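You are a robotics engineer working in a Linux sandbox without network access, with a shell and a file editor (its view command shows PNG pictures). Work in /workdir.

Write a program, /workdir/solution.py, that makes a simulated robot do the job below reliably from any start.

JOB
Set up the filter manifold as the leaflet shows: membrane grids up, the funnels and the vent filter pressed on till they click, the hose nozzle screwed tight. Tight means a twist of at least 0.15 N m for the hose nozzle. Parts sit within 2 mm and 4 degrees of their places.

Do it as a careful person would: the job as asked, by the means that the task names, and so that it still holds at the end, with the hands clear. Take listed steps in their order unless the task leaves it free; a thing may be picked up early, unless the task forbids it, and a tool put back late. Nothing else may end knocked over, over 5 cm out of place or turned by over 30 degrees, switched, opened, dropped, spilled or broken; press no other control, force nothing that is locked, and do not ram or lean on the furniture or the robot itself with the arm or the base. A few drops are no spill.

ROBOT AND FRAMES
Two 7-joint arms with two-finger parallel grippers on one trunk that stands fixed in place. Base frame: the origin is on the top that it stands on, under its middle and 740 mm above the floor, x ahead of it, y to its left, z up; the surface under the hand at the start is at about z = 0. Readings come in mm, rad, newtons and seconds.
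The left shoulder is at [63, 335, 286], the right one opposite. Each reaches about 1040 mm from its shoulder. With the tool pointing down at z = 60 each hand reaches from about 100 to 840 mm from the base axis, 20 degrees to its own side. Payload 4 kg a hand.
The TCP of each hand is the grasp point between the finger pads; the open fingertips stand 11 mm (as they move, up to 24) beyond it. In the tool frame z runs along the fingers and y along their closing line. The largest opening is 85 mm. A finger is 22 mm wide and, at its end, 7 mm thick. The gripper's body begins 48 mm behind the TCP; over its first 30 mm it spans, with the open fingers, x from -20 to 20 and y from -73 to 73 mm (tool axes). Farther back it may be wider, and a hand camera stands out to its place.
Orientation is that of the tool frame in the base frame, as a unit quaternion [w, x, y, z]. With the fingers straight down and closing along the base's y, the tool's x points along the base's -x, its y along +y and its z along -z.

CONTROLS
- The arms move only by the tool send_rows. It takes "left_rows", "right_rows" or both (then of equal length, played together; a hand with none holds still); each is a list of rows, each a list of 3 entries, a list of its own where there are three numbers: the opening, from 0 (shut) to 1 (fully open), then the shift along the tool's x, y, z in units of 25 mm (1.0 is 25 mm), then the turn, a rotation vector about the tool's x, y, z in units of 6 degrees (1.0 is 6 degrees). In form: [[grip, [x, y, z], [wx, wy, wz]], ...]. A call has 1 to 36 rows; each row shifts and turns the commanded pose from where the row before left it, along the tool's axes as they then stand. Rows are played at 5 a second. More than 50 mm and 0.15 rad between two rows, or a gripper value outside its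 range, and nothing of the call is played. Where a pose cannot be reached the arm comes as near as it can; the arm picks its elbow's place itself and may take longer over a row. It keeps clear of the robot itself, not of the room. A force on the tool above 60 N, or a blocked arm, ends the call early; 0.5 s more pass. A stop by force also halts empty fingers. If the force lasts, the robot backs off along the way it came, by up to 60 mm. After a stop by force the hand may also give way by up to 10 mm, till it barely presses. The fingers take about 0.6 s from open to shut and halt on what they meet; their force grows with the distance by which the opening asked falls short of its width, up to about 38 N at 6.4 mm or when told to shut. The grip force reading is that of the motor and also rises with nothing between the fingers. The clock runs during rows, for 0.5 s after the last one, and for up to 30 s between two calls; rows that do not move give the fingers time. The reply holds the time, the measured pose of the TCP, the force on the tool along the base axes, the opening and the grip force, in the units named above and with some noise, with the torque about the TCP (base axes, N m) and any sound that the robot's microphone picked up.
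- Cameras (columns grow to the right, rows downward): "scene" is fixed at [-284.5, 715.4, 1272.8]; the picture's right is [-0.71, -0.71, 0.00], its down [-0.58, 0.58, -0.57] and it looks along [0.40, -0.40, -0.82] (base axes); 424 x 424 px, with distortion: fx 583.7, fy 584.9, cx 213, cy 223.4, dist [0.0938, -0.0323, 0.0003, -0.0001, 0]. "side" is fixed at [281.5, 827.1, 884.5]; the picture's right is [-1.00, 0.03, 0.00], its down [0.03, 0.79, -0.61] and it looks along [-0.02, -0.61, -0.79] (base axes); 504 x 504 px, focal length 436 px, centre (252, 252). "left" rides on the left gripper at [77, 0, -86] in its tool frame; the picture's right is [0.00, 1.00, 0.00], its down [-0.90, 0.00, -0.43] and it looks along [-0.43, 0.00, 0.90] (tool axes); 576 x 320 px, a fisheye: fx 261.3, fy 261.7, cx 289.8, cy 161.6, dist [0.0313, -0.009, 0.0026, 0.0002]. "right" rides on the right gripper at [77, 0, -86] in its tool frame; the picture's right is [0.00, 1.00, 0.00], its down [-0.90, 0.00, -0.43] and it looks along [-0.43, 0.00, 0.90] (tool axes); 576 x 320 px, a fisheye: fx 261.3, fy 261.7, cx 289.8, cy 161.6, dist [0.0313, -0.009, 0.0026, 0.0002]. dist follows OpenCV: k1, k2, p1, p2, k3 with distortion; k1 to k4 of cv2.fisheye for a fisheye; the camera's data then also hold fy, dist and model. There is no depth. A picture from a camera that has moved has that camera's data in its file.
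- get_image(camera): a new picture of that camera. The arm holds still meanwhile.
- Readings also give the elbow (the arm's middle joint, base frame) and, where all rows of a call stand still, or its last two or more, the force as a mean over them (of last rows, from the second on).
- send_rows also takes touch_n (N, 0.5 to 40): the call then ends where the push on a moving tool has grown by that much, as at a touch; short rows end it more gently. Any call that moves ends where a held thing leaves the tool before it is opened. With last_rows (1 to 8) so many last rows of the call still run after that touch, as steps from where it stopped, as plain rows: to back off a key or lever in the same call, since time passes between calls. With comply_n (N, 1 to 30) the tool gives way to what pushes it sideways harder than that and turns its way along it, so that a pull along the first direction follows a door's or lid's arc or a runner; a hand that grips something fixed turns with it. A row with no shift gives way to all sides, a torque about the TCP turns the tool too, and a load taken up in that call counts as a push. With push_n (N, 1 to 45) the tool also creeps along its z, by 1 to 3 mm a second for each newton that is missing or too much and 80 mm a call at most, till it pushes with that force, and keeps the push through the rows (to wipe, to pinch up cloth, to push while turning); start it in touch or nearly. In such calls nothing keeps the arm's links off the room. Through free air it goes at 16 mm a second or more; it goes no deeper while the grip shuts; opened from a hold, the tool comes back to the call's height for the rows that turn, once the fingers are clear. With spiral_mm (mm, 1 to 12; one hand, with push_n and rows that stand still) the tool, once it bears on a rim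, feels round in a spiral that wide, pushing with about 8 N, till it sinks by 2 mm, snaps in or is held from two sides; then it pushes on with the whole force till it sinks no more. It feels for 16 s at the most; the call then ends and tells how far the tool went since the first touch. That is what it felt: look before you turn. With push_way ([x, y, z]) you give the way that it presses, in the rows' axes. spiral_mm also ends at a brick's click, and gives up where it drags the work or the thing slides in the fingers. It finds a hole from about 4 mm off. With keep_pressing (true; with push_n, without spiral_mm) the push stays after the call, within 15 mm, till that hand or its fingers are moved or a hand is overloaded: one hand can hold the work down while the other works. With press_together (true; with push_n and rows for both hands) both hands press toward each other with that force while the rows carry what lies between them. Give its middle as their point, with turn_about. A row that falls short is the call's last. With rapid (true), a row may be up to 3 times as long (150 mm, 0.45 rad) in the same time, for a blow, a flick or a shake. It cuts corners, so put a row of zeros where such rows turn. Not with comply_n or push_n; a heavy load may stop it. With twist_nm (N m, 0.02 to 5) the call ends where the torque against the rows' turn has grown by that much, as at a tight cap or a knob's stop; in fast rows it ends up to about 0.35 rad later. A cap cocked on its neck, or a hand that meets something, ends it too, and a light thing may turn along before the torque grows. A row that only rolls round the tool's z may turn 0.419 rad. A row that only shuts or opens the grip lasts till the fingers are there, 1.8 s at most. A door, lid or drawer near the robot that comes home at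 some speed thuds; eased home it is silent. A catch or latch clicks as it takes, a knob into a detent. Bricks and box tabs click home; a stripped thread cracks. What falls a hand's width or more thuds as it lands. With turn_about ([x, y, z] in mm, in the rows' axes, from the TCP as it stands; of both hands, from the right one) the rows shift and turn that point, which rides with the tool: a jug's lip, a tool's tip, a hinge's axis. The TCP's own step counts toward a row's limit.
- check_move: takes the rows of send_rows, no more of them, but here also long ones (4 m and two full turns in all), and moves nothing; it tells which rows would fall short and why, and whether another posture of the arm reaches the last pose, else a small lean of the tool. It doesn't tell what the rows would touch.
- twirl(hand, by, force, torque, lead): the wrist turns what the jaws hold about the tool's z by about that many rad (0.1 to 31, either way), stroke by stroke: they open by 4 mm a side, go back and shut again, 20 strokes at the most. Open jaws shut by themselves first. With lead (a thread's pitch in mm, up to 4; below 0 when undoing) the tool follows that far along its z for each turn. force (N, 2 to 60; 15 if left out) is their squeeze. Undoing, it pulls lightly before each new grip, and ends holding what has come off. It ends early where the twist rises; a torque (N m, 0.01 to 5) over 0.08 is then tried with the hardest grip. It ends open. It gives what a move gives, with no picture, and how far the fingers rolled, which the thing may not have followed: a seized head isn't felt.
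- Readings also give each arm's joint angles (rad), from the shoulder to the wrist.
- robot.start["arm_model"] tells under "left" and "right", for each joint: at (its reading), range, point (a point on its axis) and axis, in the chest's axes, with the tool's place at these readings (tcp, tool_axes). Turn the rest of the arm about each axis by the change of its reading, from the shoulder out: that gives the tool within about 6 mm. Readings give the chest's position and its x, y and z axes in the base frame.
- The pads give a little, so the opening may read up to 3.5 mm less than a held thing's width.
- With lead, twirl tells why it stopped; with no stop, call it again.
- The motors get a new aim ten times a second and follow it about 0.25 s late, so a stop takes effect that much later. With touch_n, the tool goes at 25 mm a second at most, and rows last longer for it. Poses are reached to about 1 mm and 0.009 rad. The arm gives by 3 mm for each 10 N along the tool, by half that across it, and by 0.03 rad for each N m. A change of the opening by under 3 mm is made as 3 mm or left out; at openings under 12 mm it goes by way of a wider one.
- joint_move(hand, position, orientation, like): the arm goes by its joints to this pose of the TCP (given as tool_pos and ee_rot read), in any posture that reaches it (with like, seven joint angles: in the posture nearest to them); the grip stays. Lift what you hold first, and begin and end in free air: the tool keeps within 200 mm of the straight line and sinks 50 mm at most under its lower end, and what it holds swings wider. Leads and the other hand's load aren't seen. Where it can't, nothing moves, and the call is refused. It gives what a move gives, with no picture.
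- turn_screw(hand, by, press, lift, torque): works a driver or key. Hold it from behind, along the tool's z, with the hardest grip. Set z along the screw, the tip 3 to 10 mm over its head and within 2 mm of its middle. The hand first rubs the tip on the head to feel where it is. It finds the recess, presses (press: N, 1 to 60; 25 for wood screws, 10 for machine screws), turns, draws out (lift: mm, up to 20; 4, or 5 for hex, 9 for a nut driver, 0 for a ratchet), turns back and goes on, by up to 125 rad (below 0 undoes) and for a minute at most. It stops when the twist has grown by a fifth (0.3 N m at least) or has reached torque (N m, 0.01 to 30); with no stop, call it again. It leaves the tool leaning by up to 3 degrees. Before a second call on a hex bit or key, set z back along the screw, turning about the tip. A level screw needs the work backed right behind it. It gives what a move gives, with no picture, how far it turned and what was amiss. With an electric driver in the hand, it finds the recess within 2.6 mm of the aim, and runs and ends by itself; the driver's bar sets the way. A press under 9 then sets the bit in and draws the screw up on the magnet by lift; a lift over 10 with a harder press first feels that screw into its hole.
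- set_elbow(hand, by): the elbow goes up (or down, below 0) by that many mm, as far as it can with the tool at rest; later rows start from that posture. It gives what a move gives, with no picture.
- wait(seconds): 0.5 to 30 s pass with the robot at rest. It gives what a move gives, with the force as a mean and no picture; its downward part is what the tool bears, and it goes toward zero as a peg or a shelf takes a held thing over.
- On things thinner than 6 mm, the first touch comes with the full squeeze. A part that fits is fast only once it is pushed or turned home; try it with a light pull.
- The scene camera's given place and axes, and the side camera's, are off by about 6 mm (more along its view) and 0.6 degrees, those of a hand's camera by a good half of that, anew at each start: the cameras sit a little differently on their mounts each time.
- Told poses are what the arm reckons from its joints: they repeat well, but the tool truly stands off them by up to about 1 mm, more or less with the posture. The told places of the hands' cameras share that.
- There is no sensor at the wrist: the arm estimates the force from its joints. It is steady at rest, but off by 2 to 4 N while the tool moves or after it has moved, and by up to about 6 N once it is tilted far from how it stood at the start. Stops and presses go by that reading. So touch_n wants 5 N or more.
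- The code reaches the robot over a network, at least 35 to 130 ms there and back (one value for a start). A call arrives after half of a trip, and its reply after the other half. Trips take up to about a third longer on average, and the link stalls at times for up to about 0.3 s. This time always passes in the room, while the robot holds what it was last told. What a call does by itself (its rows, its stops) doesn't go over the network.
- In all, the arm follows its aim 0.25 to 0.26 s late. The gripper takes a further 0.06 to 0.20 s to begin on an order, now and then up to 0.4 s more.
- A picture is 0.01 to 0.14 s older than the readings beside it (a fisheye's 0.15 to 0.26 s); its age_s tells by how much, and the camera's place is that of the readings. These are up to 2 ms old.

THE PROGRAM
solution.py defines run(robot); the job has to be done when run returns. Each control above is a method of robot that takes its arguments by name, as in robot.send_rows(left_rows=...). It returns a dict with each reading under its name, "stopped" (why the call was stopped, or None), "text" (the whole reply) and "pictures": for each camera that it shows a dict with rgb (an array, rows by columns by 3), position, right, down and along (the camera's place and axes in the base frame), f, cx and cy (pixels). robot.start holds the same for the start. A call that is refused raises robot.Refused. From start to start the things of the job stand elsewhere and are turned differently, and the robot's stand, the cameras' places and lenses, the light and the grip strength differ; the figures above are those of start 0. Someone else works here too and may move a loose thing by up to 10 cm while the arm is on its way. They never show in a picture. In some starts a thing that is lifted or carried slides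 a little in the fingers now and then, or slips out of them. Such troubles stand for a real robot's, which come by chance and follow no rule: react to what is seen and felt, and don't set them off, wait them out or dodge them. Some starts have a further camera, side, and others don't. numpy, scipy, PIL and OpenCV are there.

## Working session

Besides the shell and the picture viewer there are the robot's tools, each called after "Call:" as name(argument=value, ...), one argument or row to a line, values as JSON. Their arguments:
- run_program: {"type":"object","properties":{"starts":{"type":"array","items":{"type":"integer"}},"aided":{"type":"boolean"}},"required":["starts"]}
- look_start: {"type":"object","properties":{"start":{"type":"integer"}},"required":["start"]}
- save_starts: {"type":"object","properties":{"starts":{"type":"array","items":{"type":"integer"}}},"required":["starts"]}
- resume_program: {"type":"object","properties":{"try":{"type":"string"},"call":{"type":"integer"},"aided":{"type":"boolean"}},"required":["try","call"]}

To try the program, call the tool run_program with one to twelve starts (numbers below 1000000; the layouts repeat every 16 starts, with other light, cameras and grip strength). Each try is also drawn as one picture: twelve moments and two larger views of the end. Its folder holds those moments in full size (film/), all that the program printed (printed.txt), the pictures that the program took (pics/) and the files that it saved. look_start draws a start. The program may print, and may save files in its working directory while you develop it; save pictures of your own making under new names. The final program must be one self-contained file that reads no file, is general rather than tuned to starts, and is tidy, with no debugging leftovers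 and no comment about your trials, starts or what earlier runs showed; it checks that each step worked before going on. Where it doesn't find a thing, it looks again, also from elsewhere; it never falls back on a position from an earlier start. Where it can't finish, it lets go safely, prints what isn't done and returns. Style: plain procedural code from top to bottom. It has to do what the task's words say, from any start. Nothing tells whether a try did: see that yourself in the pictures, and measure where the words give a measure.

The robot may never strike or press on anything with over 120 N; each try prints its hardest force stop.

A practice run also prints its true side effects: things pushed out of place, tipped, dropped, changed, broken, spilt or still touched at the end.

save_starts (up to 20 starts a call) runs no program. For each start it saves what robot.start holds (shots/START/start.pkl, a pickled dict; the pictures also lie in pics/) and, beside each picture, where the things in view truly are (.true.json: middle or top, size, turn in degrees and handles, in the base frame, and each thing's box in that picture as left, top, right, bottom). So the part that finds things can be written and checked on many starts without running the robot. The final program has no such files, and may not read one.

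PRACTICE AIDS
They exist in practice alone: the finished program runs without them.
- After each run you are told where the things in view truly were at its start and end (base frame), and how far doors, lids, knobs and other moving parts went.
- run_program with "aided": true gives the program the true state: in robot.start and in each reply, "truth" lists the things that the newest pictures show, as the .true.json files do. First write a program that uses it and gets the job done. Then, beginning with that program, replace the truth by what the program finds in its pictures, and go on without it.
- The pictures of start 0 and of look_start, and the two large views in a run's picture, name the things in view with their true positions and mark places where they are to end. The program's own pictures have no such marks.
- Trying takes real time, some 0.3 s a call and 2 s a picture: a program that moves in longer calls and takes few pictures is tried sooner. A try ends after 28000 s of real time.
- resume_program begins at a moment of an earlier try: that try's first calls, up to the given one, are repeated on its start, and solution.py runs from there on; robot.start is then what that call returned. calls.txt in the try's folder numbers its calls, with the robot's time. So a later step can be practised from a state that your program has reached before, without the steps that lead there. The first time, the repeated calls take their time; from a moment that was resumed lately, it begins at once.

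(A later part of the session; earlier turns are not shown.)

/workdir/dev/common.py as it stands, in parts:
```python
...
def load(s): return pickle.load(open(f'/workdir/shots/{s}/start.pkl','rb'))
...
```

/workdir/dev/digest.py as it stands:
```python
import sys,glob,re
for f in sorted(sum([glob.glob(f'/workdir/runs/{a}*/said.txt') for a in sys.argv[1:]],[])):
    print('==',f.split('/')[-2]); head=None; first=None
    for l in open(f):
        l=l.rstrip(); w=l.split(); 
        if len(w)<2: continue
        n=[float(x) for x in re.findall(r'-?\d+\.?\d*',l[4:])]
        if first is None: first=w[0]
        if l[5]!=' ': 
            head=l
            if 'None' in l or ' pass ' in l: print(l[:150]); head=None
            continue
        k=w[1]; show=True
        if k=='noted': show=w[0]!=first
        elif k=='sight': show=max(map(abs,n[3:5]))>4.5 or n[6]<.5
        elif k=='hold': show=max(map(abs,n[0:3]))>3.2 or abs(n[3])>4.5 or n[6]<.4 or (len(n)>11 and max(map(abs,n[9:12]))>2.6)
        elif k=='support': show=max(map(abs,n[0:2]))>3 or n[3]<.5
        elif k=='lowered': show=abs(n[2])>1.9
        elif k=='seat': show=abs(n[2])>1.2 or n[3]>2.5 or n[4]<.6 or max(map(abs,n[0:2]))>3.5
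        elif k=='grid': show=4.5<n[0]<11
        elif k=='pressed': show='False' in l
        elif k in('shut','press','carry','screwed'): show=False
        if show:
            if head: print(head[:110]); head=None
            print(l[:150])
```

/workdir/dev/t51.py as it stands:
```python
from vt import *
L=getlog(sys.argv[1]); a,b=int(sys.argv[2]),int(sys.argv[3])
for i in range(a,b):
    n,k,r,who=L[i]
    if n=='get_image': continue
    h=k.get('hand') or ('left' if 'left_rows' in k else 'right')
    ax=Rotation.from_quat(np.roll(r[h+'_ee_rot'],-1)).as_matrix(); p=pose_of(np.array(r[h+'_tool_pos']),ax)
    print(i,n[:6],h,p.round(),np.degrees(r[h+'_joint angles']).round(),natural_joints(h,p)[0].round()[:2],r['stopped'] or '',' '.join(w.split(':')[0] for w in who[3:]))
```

Call:
run_program(
  starts=[67,68,69,70],
  aided=true,
)

```text
start 67: the program ran to its end; ended at 1024 s after 585 calls; force stops 0; side effects: none; picture: runs/047_start67/film.png
truly, at the start (base frame, mm): steel manifold middle [223.0, -89.0, 51.0], turned -93.0 degrees; rubber bung middle [238.0, 173.0, 15.0], turned -90.0 degrees; rubber bung middle [117.0, 194.0, 15.0], turned -121.0 degrees; rubber bung middle [246.0, 337.0, 15.0], turned -73.0 degrees; filter base middle [344.0, 285.0, 28.0], turned -75.0 degrees; filter base middle [361.0, 223.0, 28.0], turned -75.0 degrees; filter base middle [378.0, 160.0, 28.0], turned -75.0 degrees; membrane disc middle [355.0, -399.0, 25.0], turned -94.0 degrees; membrane disc middle [350.0, -463.0, 25.0], turned -94.0 degrees; membrane disc middle [345.0, -528.0, 25.0], turned -94.0 degrees; filter funnel middle [236.0, -371.0, 34.0], turned -97.0 degrees; filter funnel middle [155.0, -437.0, 34.0], turned -88.0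 degrees; filter funnel middle [172.0, -521.0, 34.0], turned -116.0 degrees; vent filter middle [164.0, 271.0, 28.0], turned -119.0 degrees; hose nozzle middle [336.0, -325.0, 21.0], turned -71.0 degrees; membrane rest middle [350.0, -463.0, 11.0], turned -94.0 degrees
truly, at the end (base frame, mm): steel manifold middle [223.0, -89.0, 51.0], turned -93.0 degrees; rubber bung middle [222.0, -89.0, 101.0], turned -111.0 degrees; rubber bung middle [217.0, -189.0, 101.0], turned -76.0 degrees; rubber bung middle [228.0, 11.0, 101.0], turned -99.0 degrees; filter base middle [227.0, 10.0, 111.0], turned 149.0 degrees; filter base middle [222.0, -89.0, 111.0], turned -120.0 degrees; filter base middle [217.0, -188.0, 111.0], turned -45.0 degrees; membrane disc middle [217.0, -188.0, 134.0], turned 176.0 degrees; membrane disc middle [222.0, -89.0, 134.0], turned -4.0 degrees; membrane disc middle [228.0, 10.0, 134.0], turned -98.0 degrees; filter funnel middle [222.0, -89.0, 161.0], turned -52.0 degrees; filter funnel middle [227.0, 10.0, 161.0], turned 91.0 degrees; filter funnel middle [217.0, -188.0, 161.0], turned -56.0 degrees; vent filter middle [232.0, 76.0, 86.0], turned 31.0 degrees; hose nozzle middle [213.0, -254.0, 89.0], turned -70.0 degrees; membrane rest middle [350.0, -463.0, 11.0], turned -94.0 degrees
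calls 586 pics 53 cpu 36

start 68: the program ran to its end; ended at 1051 s after 598 calls; force stops 0; side effects: none; picture: runs/047_start68/film.png
truly, at the start (base frame, mm): steel manifold middle [205.0, 11.0, 51.0], turned -102.0 degrees; rubber bung middle [157.0, 303.0, 15.0], turned -86.0 degrees; rubber bung middle [261.0, 332.0, 15.0], turned -102.0 degrees; rubber bung middle [258.0, 428.0, 15.0], turned -92.0 degrees; filter base middle [355.0, 398.0, 28.0], turned -97.0 degrees; filter base middle [347.0, 334.0, 28.0], turned -97.0 degrees; filter base middle [340.0, 269.0, 28.0], turned -97.0 degrees; membrane disc middle [349.0, -281.0, 25.0], turned -98.0 degrees; membrane disc middle [340.0, -346.0, 25.0], turned -98.0 degrees; membrane disc middle [331.0, -410.0, 25.0], turned -98.0 degrees; filter funnel middle [162.0, -280.0, 34.0], turned -87.0 degrees; filter funnel middle [256.0, -342.0, 34.0], turned -89.0 degrees; filter funnel middle [236.0, -419.0, 34.0], turned -88.0 degrees; vent filter middle [258.0, 506.0, 28.0], turned -63.0 degrees; hose nozzle middle [346.0, -180.0, 21.0], turned -77.0 degrees; leaflet middle [530.0, -27.0, 133.0], turned -101.0 degrees
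truly, at the end (base frame, mm): steel manifold middle [205.0, 11.0, 51.0], turned -102.0 degrees; rubber bung middle [225.0, 109.0, 101.0], turned -86.0 degrees; rubber bung middle [204.0, 11.0, 101.0], turned -102.0 degrees; rubber bung middle [184.0, -87.0, 101.0], turned -95.0 degrees; filter base middle [184.0, -87.0, 111.0], turned 37.0 degrees; filter base middle [204.0, 11.0, 111.0], turned 58.0 degrees; filter base middle [225.0, 108.0, 111.0], turned -82.0 degrees; membrane disc middle [184.0, -87.0, 134.0], turned -160.0 degrees; membrane disc middle [225.0, 108.0, 134.0], turned -100.0 degrees; membrane disc middle [203.0, 11.0, 134.0], turned -146.0 degrees; filter funnel middle [225.0, 108.0, 161.0], turned -102.0 degrees; filter funnel middle [204.0, 11.0, 161.0], turned -70.0 degrees; filter funnel middle [184.0, -87.0, 161.0], turned -29.0 degrees; vent filter middle [239.0, 173.0, 86.0], turned -154.0 degrees; hose nozzle middle [172.0, -151.0, 89.0], turned -168.0 degrees; vent block middle [258.0, 506.0, 9.0], turned -63.0 degrees
calls 599 pics 59 cpu 48

start 69: the program ran to its end; ended at 979 s after 556 calls; force stops 0; side effects: none; picture: runs/047_start69/film.png
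truly, at the start (base frame, mm): steel manifold middle [198.0, 162.0, 51.0], turned -94.0 degrees; rubber bung middle [181.0, 414.0, 15.0], turned -101.0 degrees; rubber bung middle [77.0, 493.0, 15.0], turned -75.0 degrees; rubber bung middle [178.0, 528.0, 15.0], turned -54.0 degrees; filter base middle [346.0, 591.0, 28.0], turned -118.0 degrees; filter base middle [316.0, 534.0, 28.0], turned -118.0 degrees; filter base middle [285.0, 476.0, 28.0], turned -118.0 degrees; membrane disc middle [304.0, -122.0, 25.0], turned -86.0 degrees; membrane disc middle [309.0, -187.0, 25.0], turned -86.0 degrees; membrane disc middle [314.0, -252.0, 25.0], turned -86.0 degrees; filter funnel middle [85.0, -105.0, 34.0], turned -71.0 degrees; filter funnel middle [216.0, -172.0, 34.0], turned -106.0 degrees; filter funnel middle [71.0, -222.0, 34.0], turned -70.0 degrees; vent filter middle [102.0, 583.0, 28.0], turned -98.0 degrees; hose nozzle middle [307.0, -38.0, 21.0], turned -60.0 degrees; leaflet middle [508.0, 148.0, 133.0], turned -91.0 degrees
truly, at the end (base frame, mm): steel manifold middle [198.0, 162.0, 51.0], turned -94.0 degrees; rubber bung middle [204.0, 262.0, 101.0], turned 157.0 degrees; rubber bung middle [198.0, 163.0, 101.0], turned -165.0 degrees; rubber bung middle [191.0, 62.0, 101.0], turned -111.0 degrees; filter base middle [191.0, 62.0, 111.0], turned 62.0 degrees; filter base middle [198.0, 163.0, 111.0], turned 150.0 degrees; filter base middle [204.0, 262.0, 111.0], turned -145.0 degrees; membrane disc middle [191.0, 62.0, 134.0], turned -160.0 degrees; membrane disc middle [198.0, 164.0, 134.0], turned -26.0 degrees; membrane disc middle [204.0, 262.0, 134.0], turned -8.0 degrees; filter funnel middle [191.0, 62.0, 161.0], turned 34.0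 degrees; filter funnel middle [198.0, 163.0, 161.0], turned 135.0 degrees; filter funnel middle [204.0, 262.0, 161.0], turned -73.0 degrees; vent filter middle [209.0, 327.0, 86.0], turned -53.0 degrees; hose nozzle middle [188.0, -3.0, 89.0], turned 0.0 degrees; vent block middle [102.0, 583.0, 9.0], turned -98.0 degrees
calls 557 pics 51 cpu 35

start 70: the program ran to its end; ended at 1383 s after 723 calls; force stops 0; side effects: none; picture: runs/047_start70/film.png
truly, at the start (base frame, mm): steel manifold middle [207.0, 102.0, 51.0], turned -98.0 degrees; rubber bung middle [214.0, 360.0, 15.0], turned -86.0 degrees; rubber bung middle [152.0, 396.0, 15.0], turned -93.0 degrees; rubber bung middle [216.0, 540.0, 15.0], turned -93.0 degrees; filter base middle [341.0, 529.0, 28.0], turned -73.0 degrees; filter base middle [360.0, 467.0, 28.0], turned -73.0 degrees; filter base middle [380.0, 405.0, 28.0], turned -73.0 degrees; membrane disc middle [329.0, -202.0, 25.0], turned -97.0 degrees; membrane disc middle [321.0, -267.0, 25.0], turned -97.0 degrees; membrane disc middle [313.0, -331.0, 25.0], turned -97.0 degrees; filter funnel middle [221.0, -157.0, 34.0], turned -93.0 degrees; filter funnel middle [121.0, -194.0, 34.0], turned -60.0 degrees; filter funnel middle [199.0, -329.0, 34.0], turned -65.0 degrees; vent filter middle [156.0, 560.0, 28.0], turned -93.0 degrees; hose nozzle middle [346.0, -135.0, 21.0], turned -94.0 degrees; leaflet middle [540.0, -1.0, 133.0], turned -90.0 degrees
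truly, at the end (base frame, mm): steel manifold middle [207.0, 102.0, 51.0], turned -98.0 degrees; rubber bung middle [207.0, 103.0, 101.0], turned -111.0 degrees; rubber bung middle [221.0, 202.0, 101.0], turned -72.0 degrees; rubber bung middle [193.0, 3.0, 101.0], turned -98.0 degrees; filter base middle [221.0, 202.0, 111.0], turned -124.0 degrees; filter base middle [207.0, 103.0, 111.0], turned -148.0 degrees; filter base middle [192.0, 2.0, 111.0], turned 72.0 degrees; membrane disc middle [193.0, 2.0, 134.0], turned -136.0 degrees; membrane disc middle [207.0, 103.0, 134.0], turned -160.0 degrees; membrane disc middle [220.0, 203.0, 134.0], turned 63.0 degrees; filter funnel middle [192.0, 2.0, 161.0], turned 45.0 degrees; filter funnel middle [207.0, 103.0, 161.0], turned 150.0 degrees; filter funnel middle [221.0, 202.0, 161.0], turned -88.0 degrees; vent filter middle [230.0, 266.0, 86.0], turned -153.0 degrees; hose nozzle middle [184.0, -61.0, 89.0], turned 144.0 degrees; vent block middle [156.0, 560.0, 9.0], turned -93.0 degrees
calls 724 pics 86 cpu 121
```

```bash
cd /workdir/dev && python3 digest.py 047 | cut -c1-220 | head -80; ls ../runs/047_start70; cat ../runs/047_start70/printed.txt
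```

```text
== 047_start67
  37   straighten [-100 -22 -155 110 -12 51 151] 85
  40   straightened [-8 -20 -45 118 -15 78 163]
  57 manifold [222.0 -89.7 86.7] l[2.3 0.75 -4.1 0.09 -0.02 0.07] r[-3.3 -1.6 2.1 -0.42 0.28 -0.10] [450.0 -22
  57   noted bung [238.0 172.0 0.00] 0.83
  57   noted bung [246.0 336.0 0.00] 0.83
  57   noted bung [116.0 194.0 0.00] 0.76
  57   noted hose nozzle [336.0 -324.0 0.00] 0.66
  57   noted vent filter [164.0 270.0 5.0] 0.71
  57   noted membrane [356.0 -398.0 22.0] 0.97
  57   noted membrane [350.0 -464.0 22.0] 0.97
  57   noted membrane [346.0 -528.0 22.0] 0.96
  57   noted filter base [378.0 158.0 5.0] 0.78
  57   noted filter base [360.0 222.0 5.0] 0.74
  57   noted filter base [344.0 284.0 5.0] 0.74
  57   noted funnel [236.0 -370.0 0.00] 0.66
  57   noted funnel [156.0 -436.0 0.00] 0.63
  57   noted funnel [172.0 -522.0 0.00] 0.57
 281 bung -100 direct right -8.0 [118.5 194.0 42.0 0.00 -8.0 -0.00] 1.0 t 502.9
 281   straighten [-88 -38 -147 89 -7 68 59] 49
 284   straightened [-47 23 -128 118 18 77 14]
 302   lowered [-0.85 -0.41 11.9 -0.47 0.08 -0.02] [-1.4 0.20 -1.8] True False
 306 bung 0 direct right 0.00 [238.0 172.0 40.7 30.0 0.00 -0.00] 0.13 t 547.4
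 306   straighten [-99 -6 -134 129 -3 54 12] 49
 310   straightened [5 19 -51 93 15 76 -14]
 331   seat [1.3 0.77 1.7] 1.8 0.99 err [1.7 0.80 1.6] tilt 2 0
 378 filter base 0 direct left 0.00 [360.0 222.0 53.9 -90.0 0.00 -0.00] 0.00 t 676.0
 394   lowered [-0.02 0.26 23.8 0.18 -0.20 -0.01] [-1.1 1.1 -0.20] True False
 469 membrane 100 direct right 0.00 [346.0 -528.0 45.6 0.00 0.00 -0.00] 0.00 t 834.0
 477   straighten [101 -36 122 123 45 45 -9] 0.00
 481   straightened [14 -18 35 120 11 75 17]
== 047_start68
  37   straighten [-96 -21 -152 112 -13 50 152] 85
  40   straightened [-7 -20 -44 118 -14 77 162]
  56 manifold [204.4 11.4 78.4] l[-0.29 2.9 3.7 -0.50 -0.18 0.24] r[-1.4 -2.4 4.5 -0.34 -0.01 0.19] [442.0 0.0
  56   noted bung [260.0 332.0 0.00] 0.85
  56   noted bung [258.0 428.0 0.00] 0.83
  56   noted bung [156.0 304.0 0.00] 0.79
  56   noted hose nozzle [346.0 -180.0 0.00] 0.60
  56   noted vent filter [256.0 506.0 5.0] 0.70
  56   noted membrane [340.0 -346.0 22.0] 0.98
  56   noted membrane [332.0 -410.0 22.0] 0.97
  56   noted membrane [350.0 -282.0 22.0] 0.97
  56   noted filter base [354.0 398.0 5.0] 0.76
  56   noted filter base [338.0 270.0 5.0] 0.72
  56   noted filter base [346.0 334.0 5.0] 0.68
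  56   noted funnel [256.0 -342.0 0.00] 0.66
  56   noted funnel [162.0 -280.0 0.00] 0.65
  56   noted funnel [236.0 -420.0 0.00] 0.57
 238 vent filter 165 direct left -8.0 [258.4 506.6 44.7 15.0 -8.0 -0.00] 0.85 t 417.1
 253   hold [-0.07 0.76 5.5] [1.4 0.26 -0.18] 0.17 0.78 34.5 err [-1.9 1.9 -0.40] tilt 1 0
 267 bung -100 direct left -16.0 [263.1 428.0 42.9 0.00 -16.0 -0.00] 1.5 t 462.3
 281   hold [-0.86 -0.45 2.1] [0.38 0.34 -0.11] 0.80 0.84 26.0 err [-2.9 0.30 -1.0] tilt 0 0
 290 bung 0 direct left -16.0 [265.1 332.0 42.9 0.00 -16.0 -0.00] 1.5 t 500.3
 301   NOT PICKED None None [0.36 0.26 0.29 -0.15 0.21 -0.25] [17 32 23 136 -20 32 23]
 309   examine bung [260.4 332.0 14.4] [258.6 345.8 39.5] [0.97 0.23 -0.02] 0.00 err [16.2 -77.8 24.2] tilt 91 0
 318   likely 3 [256.0 426.0 14.0] 0.73 err [3.4 -95.0 14.4] tilt 0 0
 324   examine bung [256.0 426.0 14.5] [256.2 426.9 0.57] [0.00 0.01 1.00] 0.86 err [-0.80 0.00 0.60] tilt 0 0
 324 bung 0 direct left -16.0 [261.3 427.0 42.9 0.00 -16.0 -0.00] 1.5 t 566.2
 336   hold [-0.45 0.04 1.9] [0.59 -0.45 -0.17] 0.77 0.82 25.6 err [-2.8 0.10 -1.2] tilt 1 0
 346 bung 100 direct right -24.0 [162.7 300.1 43.2 -30.0 -24.0 -0.00] 3.5 t 608.3
 371   seat [-0.65 0.79 -1.3] 0.66 0.87 err [-0.50 0.20 -1.3] tilt 1 0
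 371 filter base -100 direct left 0.00 [354.0 398.0 53.9 75.0 0.00 -0.00] 0.00 t 653.2
 371   straighten [-107 -34 -143 94 -45 74 -50] 46.0
 374   straightened [-28 -23 -47 117 -17 79 -44]
 459 membrane 0 direct right 0.00 [332.0 -410.0 45.6 45.0 0.00 -0.00] 0.76 t 820.1
 467   straighten [116 -28 122 134 41 37 20] 0.00
 471   straightened [32 -18 35 120 11 75 44]
 502 funnel -100 direct right -16.0 [237.1 -421.9 64.3 -60.0 -16.0 -0.00] 2.0 t 890.6
 517   lowered [0.65 -0.68 5.2 0.02 0.04 0.25] [-0.90 1.3 1.8] True False
 518   lowered [0.05 0.42 4.7 -0.16 0.04 -0.24] [-0.10 -0.80 -2.3] True False
 533 funnel 0 direct right -16.0 [258.2 -342.0 64.3 0.00 -16.0 -0.00] 1.5 t 937.9
 546   lowered [0.08 0.99 5.7 -0.04 -0.06 0.08] [-1.1 0.30 0.70] True False
 547   lowered [1.1 0.69 5.0 -0.32 0.50 -0.15] [1.8 -2.9 -0.50] True False
 562 funnel 100 direct left -16.0 [163.9 -278.9 64.3 30.0 -16.0 -0.00] 2.9 t 983.0
 565   straighten [12 -5 77 104 5 78 -6] 71
 569   straightened [-13 -17 34 120 10 75 -18]
 579   support filter base [-4.7 -1.1 0.01] 0.67
== 047_start69
 233 vent filter 165 direct left -24.0 [109.8 584.0 45.8 0.00 -24.0 -0.00] 2.9 t 420.4
calls.txt
film
film.png
log.pkl
pics
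printed.txt
said.txt
solution.py
calls 724 pics 86 cpu 121
```

View /workdir/runs/047_start70/film.png

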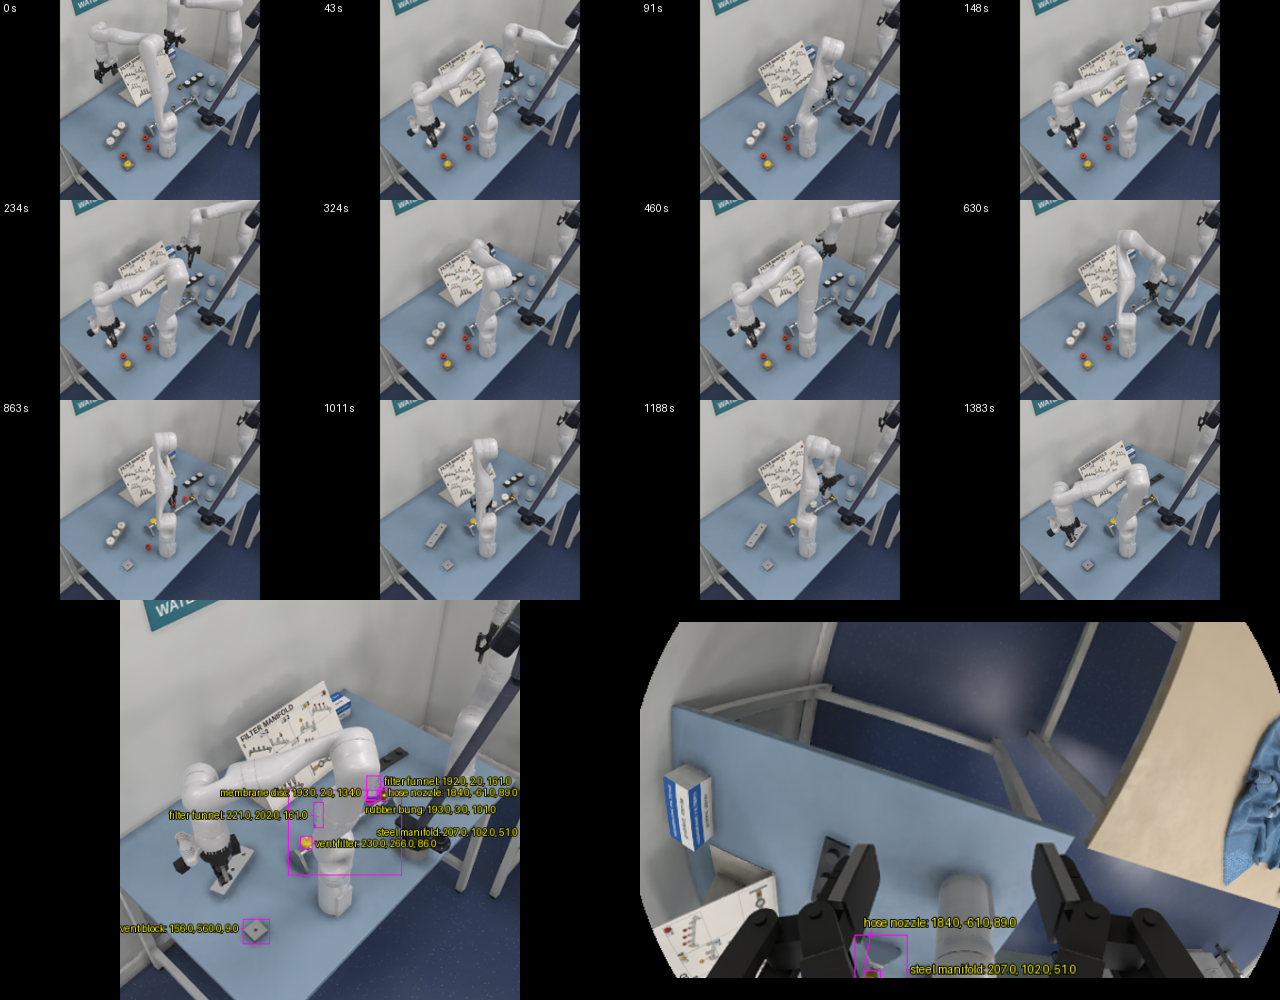

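```bash
cd /workdir/dev && python3 digest.py 047 | cut -c1-200 | sed -n 80,170p; grep -c . ../runs/047_start70/said.txt; grep -E "screwed|pressed" ../runs/047_start*/said.txt | cut -c1-160
```

```text
 233 vent filter 165 direct left -24.0 [109.8 584.0 45.8 0.00 -24.0 -0.00] 2.9 t 420.4
 251   lowered [-0.52 -0.39 -2.0 0.20 -0.18 0.23] [0.40 -0.60 -4.1] True True
 273 bung 0 direct left -24.0 [78.0 499.8 43.2 90.0 -24.0 -0.00] 2.3 t 490.2
 286   straighten [51 -35 127 134 27 52 -36] 0.00
 290   straightened [-8 -19 37 120 12 76 -23]
 299 bung 100 direct left -24.0 [187.5 417.5 43.2 45.0 -24.0 -0.00] 2.9 t 535.8
 324   seat [-0.69 0.26 -1.5] 0.98 0.87 err [1.2 -0.30 -1.5] tilt 1 0
 324 filter base -100 direct left 0.00 [348.0 590.0 53.9 45.0 0.00 -0.00] 0.00 t 575.0
 339   lowered [-0.16 0.14 25.8 0.18 -0.12 0.12] [-0.20 -0.40 0.30] True False
 343 filter base 0 direct left -4.0 [318.5 532.5 54.6 45.0 -4.0 -0.00] 0.72 t 612.7
 366   lowered [-0.60 -0.72 26.4 -0.42 0.06 -0.03] [-1.4 0.00 0.20] True False
 367   lowered [-0.70 -0.52 24.9 -0.42 0.06 -0.03] [0.10 -0.20 -0.10] True False
 368   spiral [-1.8 -0.02 0.47 -0.27 -0.15 -1.6] [0.10 1.4 0.40] False
 371 filter base 100 direct left -16.0 [291.5 474.0 56.0 0.00 -16.0 -0.00] 1.6 t 665.2
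 394   lowered [0.45 -0.15 24.7 0.06 -0.04 0.18] [0.60 0.90 -0.20] True False
 463 funnel -100 direct left 0.00 [86.0 -106.0 62.0 -105.0 0.00 -0.00] 0.00 t 813.2
 482   lowered [0.35 -0.65 5.5 0.11 0.17 0.17] [0.40 -0.40 -0.40] True False
 494 funnel 0 direct left 0.00 [218.0 -172.0 62.0 0.00 0.00 -0.00] 0.09 t 868.8
 508   hold [-0.23 -0.83 -1.3] [0.09 -0.32 -0.00] 0.53 0.60 54.4 err [1.0 -2.8 1.6] tilt 0 0
 515   lowered [-0.28 -0.47 6.8 -0.26 0.37 0.30] [0.50 -0.40 0.00] True False
 526 funnel 100 direct left -16.0 [73.9 -222.9 64.3 30.0 -16.0 -0.00] 3.3 t 915.9
 536   support filter base [-3.3 -2.8 0.01] 0.65
 543   lowered [1.1 0.06 7.9 0.03 0.30 0.27] [0.20 -0.90 2.2] True False
 544   lowered [-0.76 -0.04 5.6 0.02 -0.19 0.16] [0.30 -0.30 -0.10] True False
 545   spiral [-3.3 2.1 1.0 0.37 -0.32 -0.71] [-0.90 0.60 2.8] False
== 047_start70
  36   straighten [-94 -19 -152 114 -12 49 151] 85
  39   straightened [-6 -20 -44 118 -14 77 162]
  56 manifold [208.8 102.0 82.1] l[1.3 -0.91 1.8 0.19 -0.11 0.14] r[3.4 -1.3 3.1 -0.12 0.01 0.41] [442.0 0.00 
  56   noted bung [216.0 360.0 0.00] 0.83
  56   noted bung [154.0 396.0 0.00] 0.81
  56   noted bung [218.0 540.0 0.00] 0.80
  56   noted hose nozzle [346.0 -136.0 0.00] 0.51
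  56   noted vent filter [158.0 560.0 5.0] 0.65
  56   noted membrane [320.0 -266.0 22.0] 0.97
  56   noted membrane [312.0 -332.0 22.0] 0.97
  56   noted membrane [328.0 -202.0 22.0] 0.97
  56   noted filter base [382.0 404.0 5.0] 0.74
  56   noted filter base [362.0 466.0 5.0] 0.67
  56   noted filter base [342.0 528.0 5.0] 0.66
  56   noted funnel [198.0 -330.0 0.00] 0.58
  56   noted funnel [222.0 -158.0 0.00] 0.57
  56   noted funnel [122.0 -194.0 0.00] 0.51
  56 hose nozzle -165 direct right 0.00 [346.0 -136.0 26.4 45.0 0.00 -0.00] 0.00 t 103.1
  67   SLIP [285.4 -115.2 135.5]
  78   likely 3 [264.0 -126.0 14.0] 0.40 err [22.4 7.8 142.5] tilt 0 90
  84   examine hose nozzle [264.0 -126.0 14.0] [274.8 -142.1 14.3] [-0.49 0.87 -0.00] 0.58 err [1.5 -0.80 0.30] tilt 90 90
  84 hose nozzle -165 None t 176.7
  84   FREE UP clear left 42.1 [264.5 -123.8 29.8 -150.6 0.00 -0.00] 0.34
  87   sight hose nozzle [275.5 -141.7 14.0] [0.71 0.34 -0.01] 0.31 err [2.0 -0.60 -0.00] tilt 90 90
  98   likely 3 [264.0 -126.0 14.0] 0.40 [252.0 -148.0 13.0] 0.16 err [3.7 -3.6 21.0] tilt 0 90
 104   examine hose nozzle [264.0 -126.0 14.0] [274.4 -141.8 14.3] [-0.49 0.87 -0.04] 0.54 err [1.0 -0.60 -0.50] tilt 92 90
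 104 hose nozzle -165 None t 222.4
 104   FREE UP clear right 42.7 [264.0 -123.6 29.4 29.6 0.00 -0.00] 0.43
 107   sight hose nozzle [275.7 -141.6 14.5] [1.3 0.29 -0.03] 0.45 err [2.1 -0.40 -0.20] tilt 92 90
 113   PUT DOWN [325.0 0.00 0.00] False 0.00
 119   lowered [-0.12 -0.12 2.2 -0.00 0.00 0.03] [-2.2 -0.30 0.30] True False
 128   examine hose nozzle [325.0 0.00 20.0] [326.0 -17.6 14.6] [-0.02 1.00 -0.04] 0.61 err [0.70 0.40 -0.10] tilt 92 90
 128 hose nozzle -165 None t 275.7
 128   FREE UP pass left 270.0 0.00 [325.9 -9.0 31.7 -89.1 2.1 0.00] 0.14
 153   taken 28.0 [-1.3 0.30 1.7] 28.0
 157   PUT DOWN [325.0 0.00 0.00] True 0.00
 170   examine hose nozzle [325.0 0.00 20.0] [324.7 -0.72 -0.41] [0.00 0.00 1.00] 0.76 err [-0.20 0.30 -0.40] tilt 0 0
 170 hose nozzle -165 direct left 0.00 [324.8 -0.67 26.4 0.00 0.00 -0.00] 0.00 t 373.6
 184   PUT DOWN [325.0 0.00 0.00] True 0.00
 189   lowered [0.40 -0.33 17.2 0.11 -0.00 -0.00] [-1.9 0.30 1.1] True False
 197   examine hose nozzle [325.0 0.00 20.0] [325.2 -0.25 0.25] [-0.00 0.00 1.00] 0.80 err [1.2 -0.20 0.30] tilt 0 0
 217   MANIFOLD AGAIN [208.0 102.0 82.0] [208.8 102.0 82.1]
 395 vent filter 165 direct left -16.0 [163.2 560.0 45.5 0.00 -16.0 -0.00] 2.2 t 764.4
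 405   hold [-3.7 -0.95 2.3] [1.1 0.82 -0.30] 0.63 0.77 35.7 err [-0.30 1.8 -1.0] tilt 2 1
 413   lowered [-0.25 0.16 11.3 -0.05 0.06 0.11] [-0.90 0.90 -0.20] True False
 414   lowered [-0.35 1.3 -2.4 -0.02 -0.58 -0.40] [3.2 0.50 -2.9] True True
 476 filter base -100 direct left 0.00 [382.0 404.0 53.9 90.0 0.00 -0.00] 0.00 t 901.8
 491   lowered [-0.16 -0.02 25.2 0.28 -0.16 0.09] [-0.60 2.3 1.8] True False
 603 funnel -100 direct left 0.00 [222.0 -158.0 62.0 -135.0 0.00 -0.00] 0.04 t 1119.7
 624   lowered [1.3 -0.68 6.1 0.23 0.35 -0.09] [0.30 0.60 0.80] True False
 625   lowered [0.32 -0.88 6.1 -0.23 0.24 0.03] [-0.70 1.3 0.50] True False
 626   spiral [-1.2 -2.2 1.4 -0.45 1.0 -0.08] [7.3 5.3 3.8] False
 635 funnel 0 direct left 0.00 [122.0 -194.0 62.0 15.0 0.00 -0.00] 0.35 t 1194.3
 655   lowered [0.03 0.39 2.8 0.03 0.21 0.14] [0.40 -1.6 2.8] True False
 666 funnel 100 direct left 16.0 [198.6 -327.8 64.3 -105.0 16.0 -0.00] 3.4 t 1239.4
 674   SLIP [227.9 -245.5 275.6]
 686   likely 84 [186.0 -368.0 34.0] 0.60 [322.0 -218.0 28.0] 0.32 [318.0 -248.0 28.0] 0.31 [0.00 -280.0 28.0] 0.27 err [35.9 -247.5 148.6] tilt 0 0
 692   examine funnel [186.0 -368.0 34.0] [185.9 -369.2 -0.43] [-0.00 0.00 1.00] 0.63 err [-0.10 -1.1 -0.40] tilt 0 0
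 692   ring 33.2 0.00
186
../runs/047_start67/said.txt: 249   screwed 010000000000010001000000000123
../runs/047_start67/said.txt: 277   pressed 4 10.4 True
../runs/047_start67/said.txt: 518   pressed 7 18.6 True
../runs/047_start67/said.txt: 547   pressed 7 17.5 True
../runs/047_start67/said.txt: 580   pressed 8 20.9 True
../runs/047_start68/said.txt: 236   screwed 000000000000000000000000123
../runs/047_start68/said.txt: 264   pressed 3 8.8 True
../runs/047_start68/said.txt: 529   pressed 11 15.8 True
../runs/047_start68/said.txt: 558   pressed 11 13.0 True
../runs/047_start68/said.txt: 593   pressed 6 16.7 True
../runs/047_start69/said.txt: 231   screwed 000000000000000010000000123
../runs/047_start69/said.txt: 251   pressed 0 -4.1 True
../runs/047_start69/said.txt: 490   pressed 7 18.5 True
../runs/047_start69/said.txt: 522   pressed 6 16.0 True
../runs/047_start69/said.txt: 551   pressed 6 18.5 True
../runs/047_start70/said.txt: 393   screwed 001001200000010000100000123
../runs/047_start70/said.txt: 414   pressed 0 -2.9 True
../runs/047_start70/said.txt: 631   pressed 5 14.7 True
../runs/047_start70/said.txt: 662   pressed 7 20.4 True
../runs/047_start70/said.txt: 717   pressed 12 20.7 True
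```

```bash
cd /workdir/dev && sed -n '/ 170 hose/,/ 395 vent/p' ../runs/047_start70/said.txt | cut -c1-200; python3 t51.py 047_start70 170 192 | cut -c1-220; cat vt.py | head -40
```

```text
 170 hose nozzle -165 direct left 0.00 [324.8 -0.67 26.4 0.00 0.00 -0.00] 0.00 t 373.6
 176   sight hose nozzle [325.4 -0.83 -0.05] [0.64 -0.16 -0.05] 0.80 err [0.40 0.20 -0.00] tilt 0 0
 180   shut 28.0 39.1 [-1.3 1.2 -1.6]
 181   carry 125
 184   PUT DOWN [325.0 0.00 0.00] True 0.00
 189   lowered [0.40 -0.33 17.2 0.11 -0.00 -0.00] [-1.9 0.30 1.1] True False
 197   examine hose nozzle [325.0 0.00 20.0] [325.2 -0.25 0.25] [-0.00 0.00 1.00] 0.80 err [1.2 -0.20 0.30] tilt 0 0
 217   MANIFOLD AGAIN [208.0 102.0 82.0] [208.8 102.0 82.1]
 217 hose nozzle -165 direct left 0.00 [325.2 -0.23 26.4 0.00 0.00 -0.00] 0.00 t 469.0
 222   sight hose nozzle [324.9 -0.42 -0.01] [-0.22 -0.19 -0.01] 0.81 err [0.90 -0.40 -0.00] tilt 0 0
 225   shut 27.6 39.0 [0.50 0.20 -1.2]
 226   carry 125
 230   hold [-1.2 -1.1 -0.31] [-0.50 -0.26 0.00] 0.50 0.81 27.6 err [0.80 0.20 -0.90] tilt 0 0
 230   support stud [0.06 0.12 0.01] 0.76
 235   lowered [-0.57 0.42 -0.19 0.21 0.14 0.03] [-1.1 0.20 2.1] True False
 393   screwed 001001200000010000100000123
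 395 vent filter 165 direct left -16.0 [163.2 560.0 45.5 0.00 -16.0 -0.00] 2.2 t 764.4
170 send_r right [ 172. -620.  331.  -70.   -0.   -0.] [-37.  -0.  32. 102.   1.  78.  -1.] [-69.   1.]  fit_part pick_up travel park travel send
171 send_r right [ 170. -620.  330.  -70.    0.   -0.] [-38.  -1.  32. 103.   1.  77.  -1.] [-69.   0.]  fit_part pick_up travel park travel move send
172 send_r left [325.  -0. 300.   0.  -0.  -0.] [ 12.  27. -59.  87.  23.  79. -73.] [51. 16.]  fit_part pick_up travel send
173 set_el left [324.  -0. 300.   0.   0.  -0.] [ 21.  21. -43.  87.  15.  77. -65.] [51. 16.]  fit_part pick_up travel raise_elbow
174 send_r left [326.  -1.  81.  -0.   0.   0.] [ 31.  38. -30. 108.  28.  43. -77.] [51. 33.]  fit_part pick_up travel move send
176 send_r left [325.  -1.  27.   0.   0.  -0.] [ 33.  43. -27. 110.  34.  34. -82.] [51. 40.]  fit_part pick_up move send
177 send_r left [326.  -0.  26.   0.  -0.   0.] [ 33.  44. -27. 110.  33.  35. -81.] [51. 40.]  fit_part pick_up settle move send
178 send_r left [325.  -0.  27.  -0.   0.  -0.] [ 33.  43. -27. 110.  34.  34. -81.] [51. 40.]  fit_part pick_up settle move send
179 send_r left [325.  -1.  27.  -0.   0.  -0.] [ 33.  43. -27. 110.  34.  34. -81.] [51. 40.]  fit_part pick_up set_opening send
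180 send_r left [325.  -1.  82.  -0.   0.  -0.] [ 30.  37. -32. 108.  28.  42. -77.] [51. 33.]  fit_part pick_up nudge move send
181 send_r left [180. -38. 151. -75.  -0.   0.] [ 33.  35. -57. 110.  35.  56. -32.] [72. 22.]  fit_part insert line_up carry travel send
182 set_el left [181. -38. 151. -75.  -0.  -0.] [ 48.  26. -32. 110.  18.  49. -15.] [72. 22.]  fit_part insert line_up carry travel raise_elbow
183 send_r left [180. -37. 151. -75.  -0.  -0.] [ 47.  26. -33. 110.  18.  49. -14.] [72. 22.]  fit_part insert line_up carry travel move send
184 send_r left [325.   1. 300.  -0.  -0.  -0.] [ 38.  17. -18.  88.   5.  75. -56.] [51. 16.]  fit_part put_down <genexpr> travel send
185 send_r left [325.   0.  82.  -0.   0.  -0.] [ 42.  34. -13. 109.  12.  38. -62.] [51. 33.]  fit_part put_down <genexpr> travel move send
186 send_r left [324.   0.  52.   0.  -0.  -0.] [ 42.  37. -12. 110.  12.  34. -63.] [51. 37.]  fit_part put_down settle move send
187 send_r left [325.   0.  52.   0.  -0.  -0.] [ 43.  37. -12. 110.  13.  34. -63.] [51. 37.]  fit_part put_down settle move send
188 send_r left [325.   0.  44.   0.  -0.  -0.] [ 43.  38. -12. 110.  13.  33. -63.] [51. 37.] stopped in row 6 (left hand): the force on the tool changed by as much as was asked; the commanded pose now lies on the row's
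189 send_r left [325.   0.  44.   0.  -0.  -0.] [ 43.  38. -12. 110.  13.  33. -63.] [51. 37.]  fit_part put_down let_go set_opening send
190 send_r left [325.   0. 100.   0.  -0.  -0.] [ 41.  32. -14. 108.  11.  41. -61.] [51. 31.]  fit_part put_down let_go nudge move send
191 send_r left [325.   0. 240.   0.   0.  -0.] [ 39.  20. -16.  96.   6.  65. -57.] [51. 19.]  fit_part put_down examine close_views travel send
import sys,types,time
from common import *
M=types.ModuleType('m')
for f in ('a_head','b_motion','c_vision','d_find','e_plan','f_job'):
    if os.path.exists(f'/workdir/dev/{f}.py'): exec(compile(open(f'/workdir/dev/{f}.py').read(),f,'exec'),M.__dict__)
globals().update({k:v for k,v in M.__dict__.items() if not k.startswith('__')})
np.set_printoptions(precision=2,suppress=True,linewidth=200)
job.mount={h:np.zeros(6) for h in HANDS}; job.table_colours={h:[] for h in HANDS}
NAME={'rubber bung':'bung','membrane disc':'membrane','filter funnel':'funnel','filter base':'filter base','vent filter':'vent filter','hose nozzle':'hose nozzle'}
def mkview(L,i):
    l=L[i]; h=l[1]['camera']; r=next(x[2] for x in L[i::-1] if h+'_tool_pos' in x[2])
    v=view_of(l[2]['pictures'][h],h,pose_of(np.array(r[h+'_tool_pos'],float),Rotation.from_quat(np.roll(r[h+'_ee_rot'],-1)).as_matrix()),r[h+'_grip_width'])
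    v.truth=l[2].get('truth'); v.raw=l[2]['pictures'][h]['rgb']; v.i=i; return v
def views_of(L): return [mkview(L,i) for i,l in enumerate(L) if l[0]=='get_image']
def draw(v,items,z=3,half=None,mask=True):
    im=v.raw.astype(np.float32)
    if mask: im=im*np.where(v.free,1,.7)[...,None]+np.where(v.free,0,40)[...,None]*[1,0,1]
    im=np.ascontiguousarray(cv2.resize(im,None,fx=z,fy=z,interpolation=cv2.INTER_CUBIC).clip(0,255).astype(np.uint8))
    for k,f,a in items:
        p,n=edges_of(v,k,f,a); uv=(project(v,f+p)+.5)*z-.5
        for q in uv: cv2.circle(im,tuple(int(c) for c in np.rint(q)),1,(0,255,0),-1)
    if half:
        c=np.rint(uv.mean(0)).astype(int) if len(items)==1 else np.rint((project(v,items[0][1])+.5)*z).astype(int); im=np.pad(im,((half,half),(half,half),(0,0))); c=np.clip(c,0,[576*z,320*z]); im=im[c[1]:c[1]+2*half,c[0]:c[0]+2*half]
    return im
def _say(*a): print(*[np.round(x,2) if isinstance(x,(float,np.ndarray)) else x for x in a])
M.say=_say
def getlog(run):
    job.table_colours={h:[] for h in HANDS}
    return pickle.load(open(glob.glob(f'/workdir/runs/{run}*/log.pkl')[0],'rb'))
def near_truth(v,kind,p):
    T=[t for t in v.truth or [] if NAME.get(t['name'])==kind]
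    return min(T,key=lambda t:np.linalg.norm(np.array(t['centre'])-p)) if T else None
import re
def set_mount(run):
    l=open(glob.glob(f'/workdir/runs/{run}*/said.txt')[0]).read().split('manifold')[1].split('\n')[0]
    n=[float(x) for x in re.findall(r'-?\d+\.?\d*',l)]
    job.manifold=np.array(n[:3]); job.mount={'left':np.array(n[3:9]),'right':np.array(n[9:15])}; job.leaflet=np.array(n[15:18])
def said(run,word):
    return [(int(l[:4])-1,l) for l in open(glob.glob(f'/workdir/runs/{run}*/said.txt')[0]) if word in l]
```

```bash
cd /workdir/dev && cat > /tmp/q1.py <<'E'
import pickle,numpy as np
L=pickle.load(open('/workdir/runs/047_start70/log.pkl','rb'))
for i in range(178,192):
    n,k,r,w=L[i]
    if 'left_grip_width' in r: print(i,n,r['left_grip_width'],r['left_gripper_force'],r['left_force'],r['left_tool_pos'],r['stopped'], r['text'][-200:].replace('\n',' | ') if i in(183,188,189) else '')
E
python3 /tmp/q1.py
```

```text
178 send_rows 42.0 0.0 [-0.4, 0.0, -1.3] [325.3, -0.5, 26.9] None 
179 send_rows 28.0 39.1 [-1.3, 1.2, -1.6] [325.2, -1.4, 26.7] None 
180 send_rows 11.2 38.5 [-0.4, -0.8, -3.0] [325.0, -0.9, 82.3] None 
181 send_rows 11.2 39.0 [1.2, -0.2, -1.8] [180.3, -37.7, 150.7] None 
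182 set_elbow 11.2 39.5 [-0.6, 0.5, -1.7] [180.7, -37.5, 150.8] None 
183 send_rows 11.2 38.9 [1.3, -1.4, -1.5] [179.5, -37.1, 151.1] None 012] | right_elbow: [54.1, -332.9, 707.0] | left joints allow a turn about the tool's z of: [4.189, -3.84] | chest position: [0.1, 0.1, 286.0] | chest axes: [[1.0, 0.0, 0.0], [0.0, 1.0, 0.0], [0.0, 0.0, 1.0]]
184 send_rows 11.2 39.2 [1.3, -0.4, 0.2] [325.1, 1.2, 299.8] None 
185 send_rows 11.2 39.2 [-1.0, -1.4, -1.6] [325.2, 0.1, 81.8] None 
186 send_rows 11.2 39.1 [1.7, 0.7, -1.8] [324.4, 0.2, 51.9] None 
187 send_rows 11.2 39.1 [1.9, 1.5, -2.3] [324.8, 0.4, 51.6] None 
188 send_rows 11.2 38.8 [0.0, 1.8, -1.2] [325.3, 0.0, 44.1] stopped in row 6 (left hand): the force on the tool changed by as much as was asked; the commanded pose now lies on the row's line, as far along as the tool got 0.0], [0.0, 1.0, 0.0], [0.0, 0.0, 1.0]] | stopped in row 6 (left hand): the force on the tool changed by as much as was asked; the commanded pose now lies on the row's line, as far along as the tool got
189 send_rows 42.0 0.1 [0.0, 1.6, -1.5] [325.3, 0.0, 44.1] None 12] | right_elbow: [54.1, -332.9, 707.0] | left joints allow a turn about the tool's z of: [5.061, -3.142] | chest position: [0.1, 0.1, 286.0] | chest axes: [[1.0, 0.0, 0.0], [0.0, 1.0, 0.0], [0.0, 0.0, 1.0]]
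190 send_rows 42.0 0.0 [0.2, 1.6, -2.0] [325.1, 0.5, 99.8] None 
191 send_rows 85.0 0.1 [1.2, 0.5, -2.2] [325.2, 0.4, 239.8] None 
```

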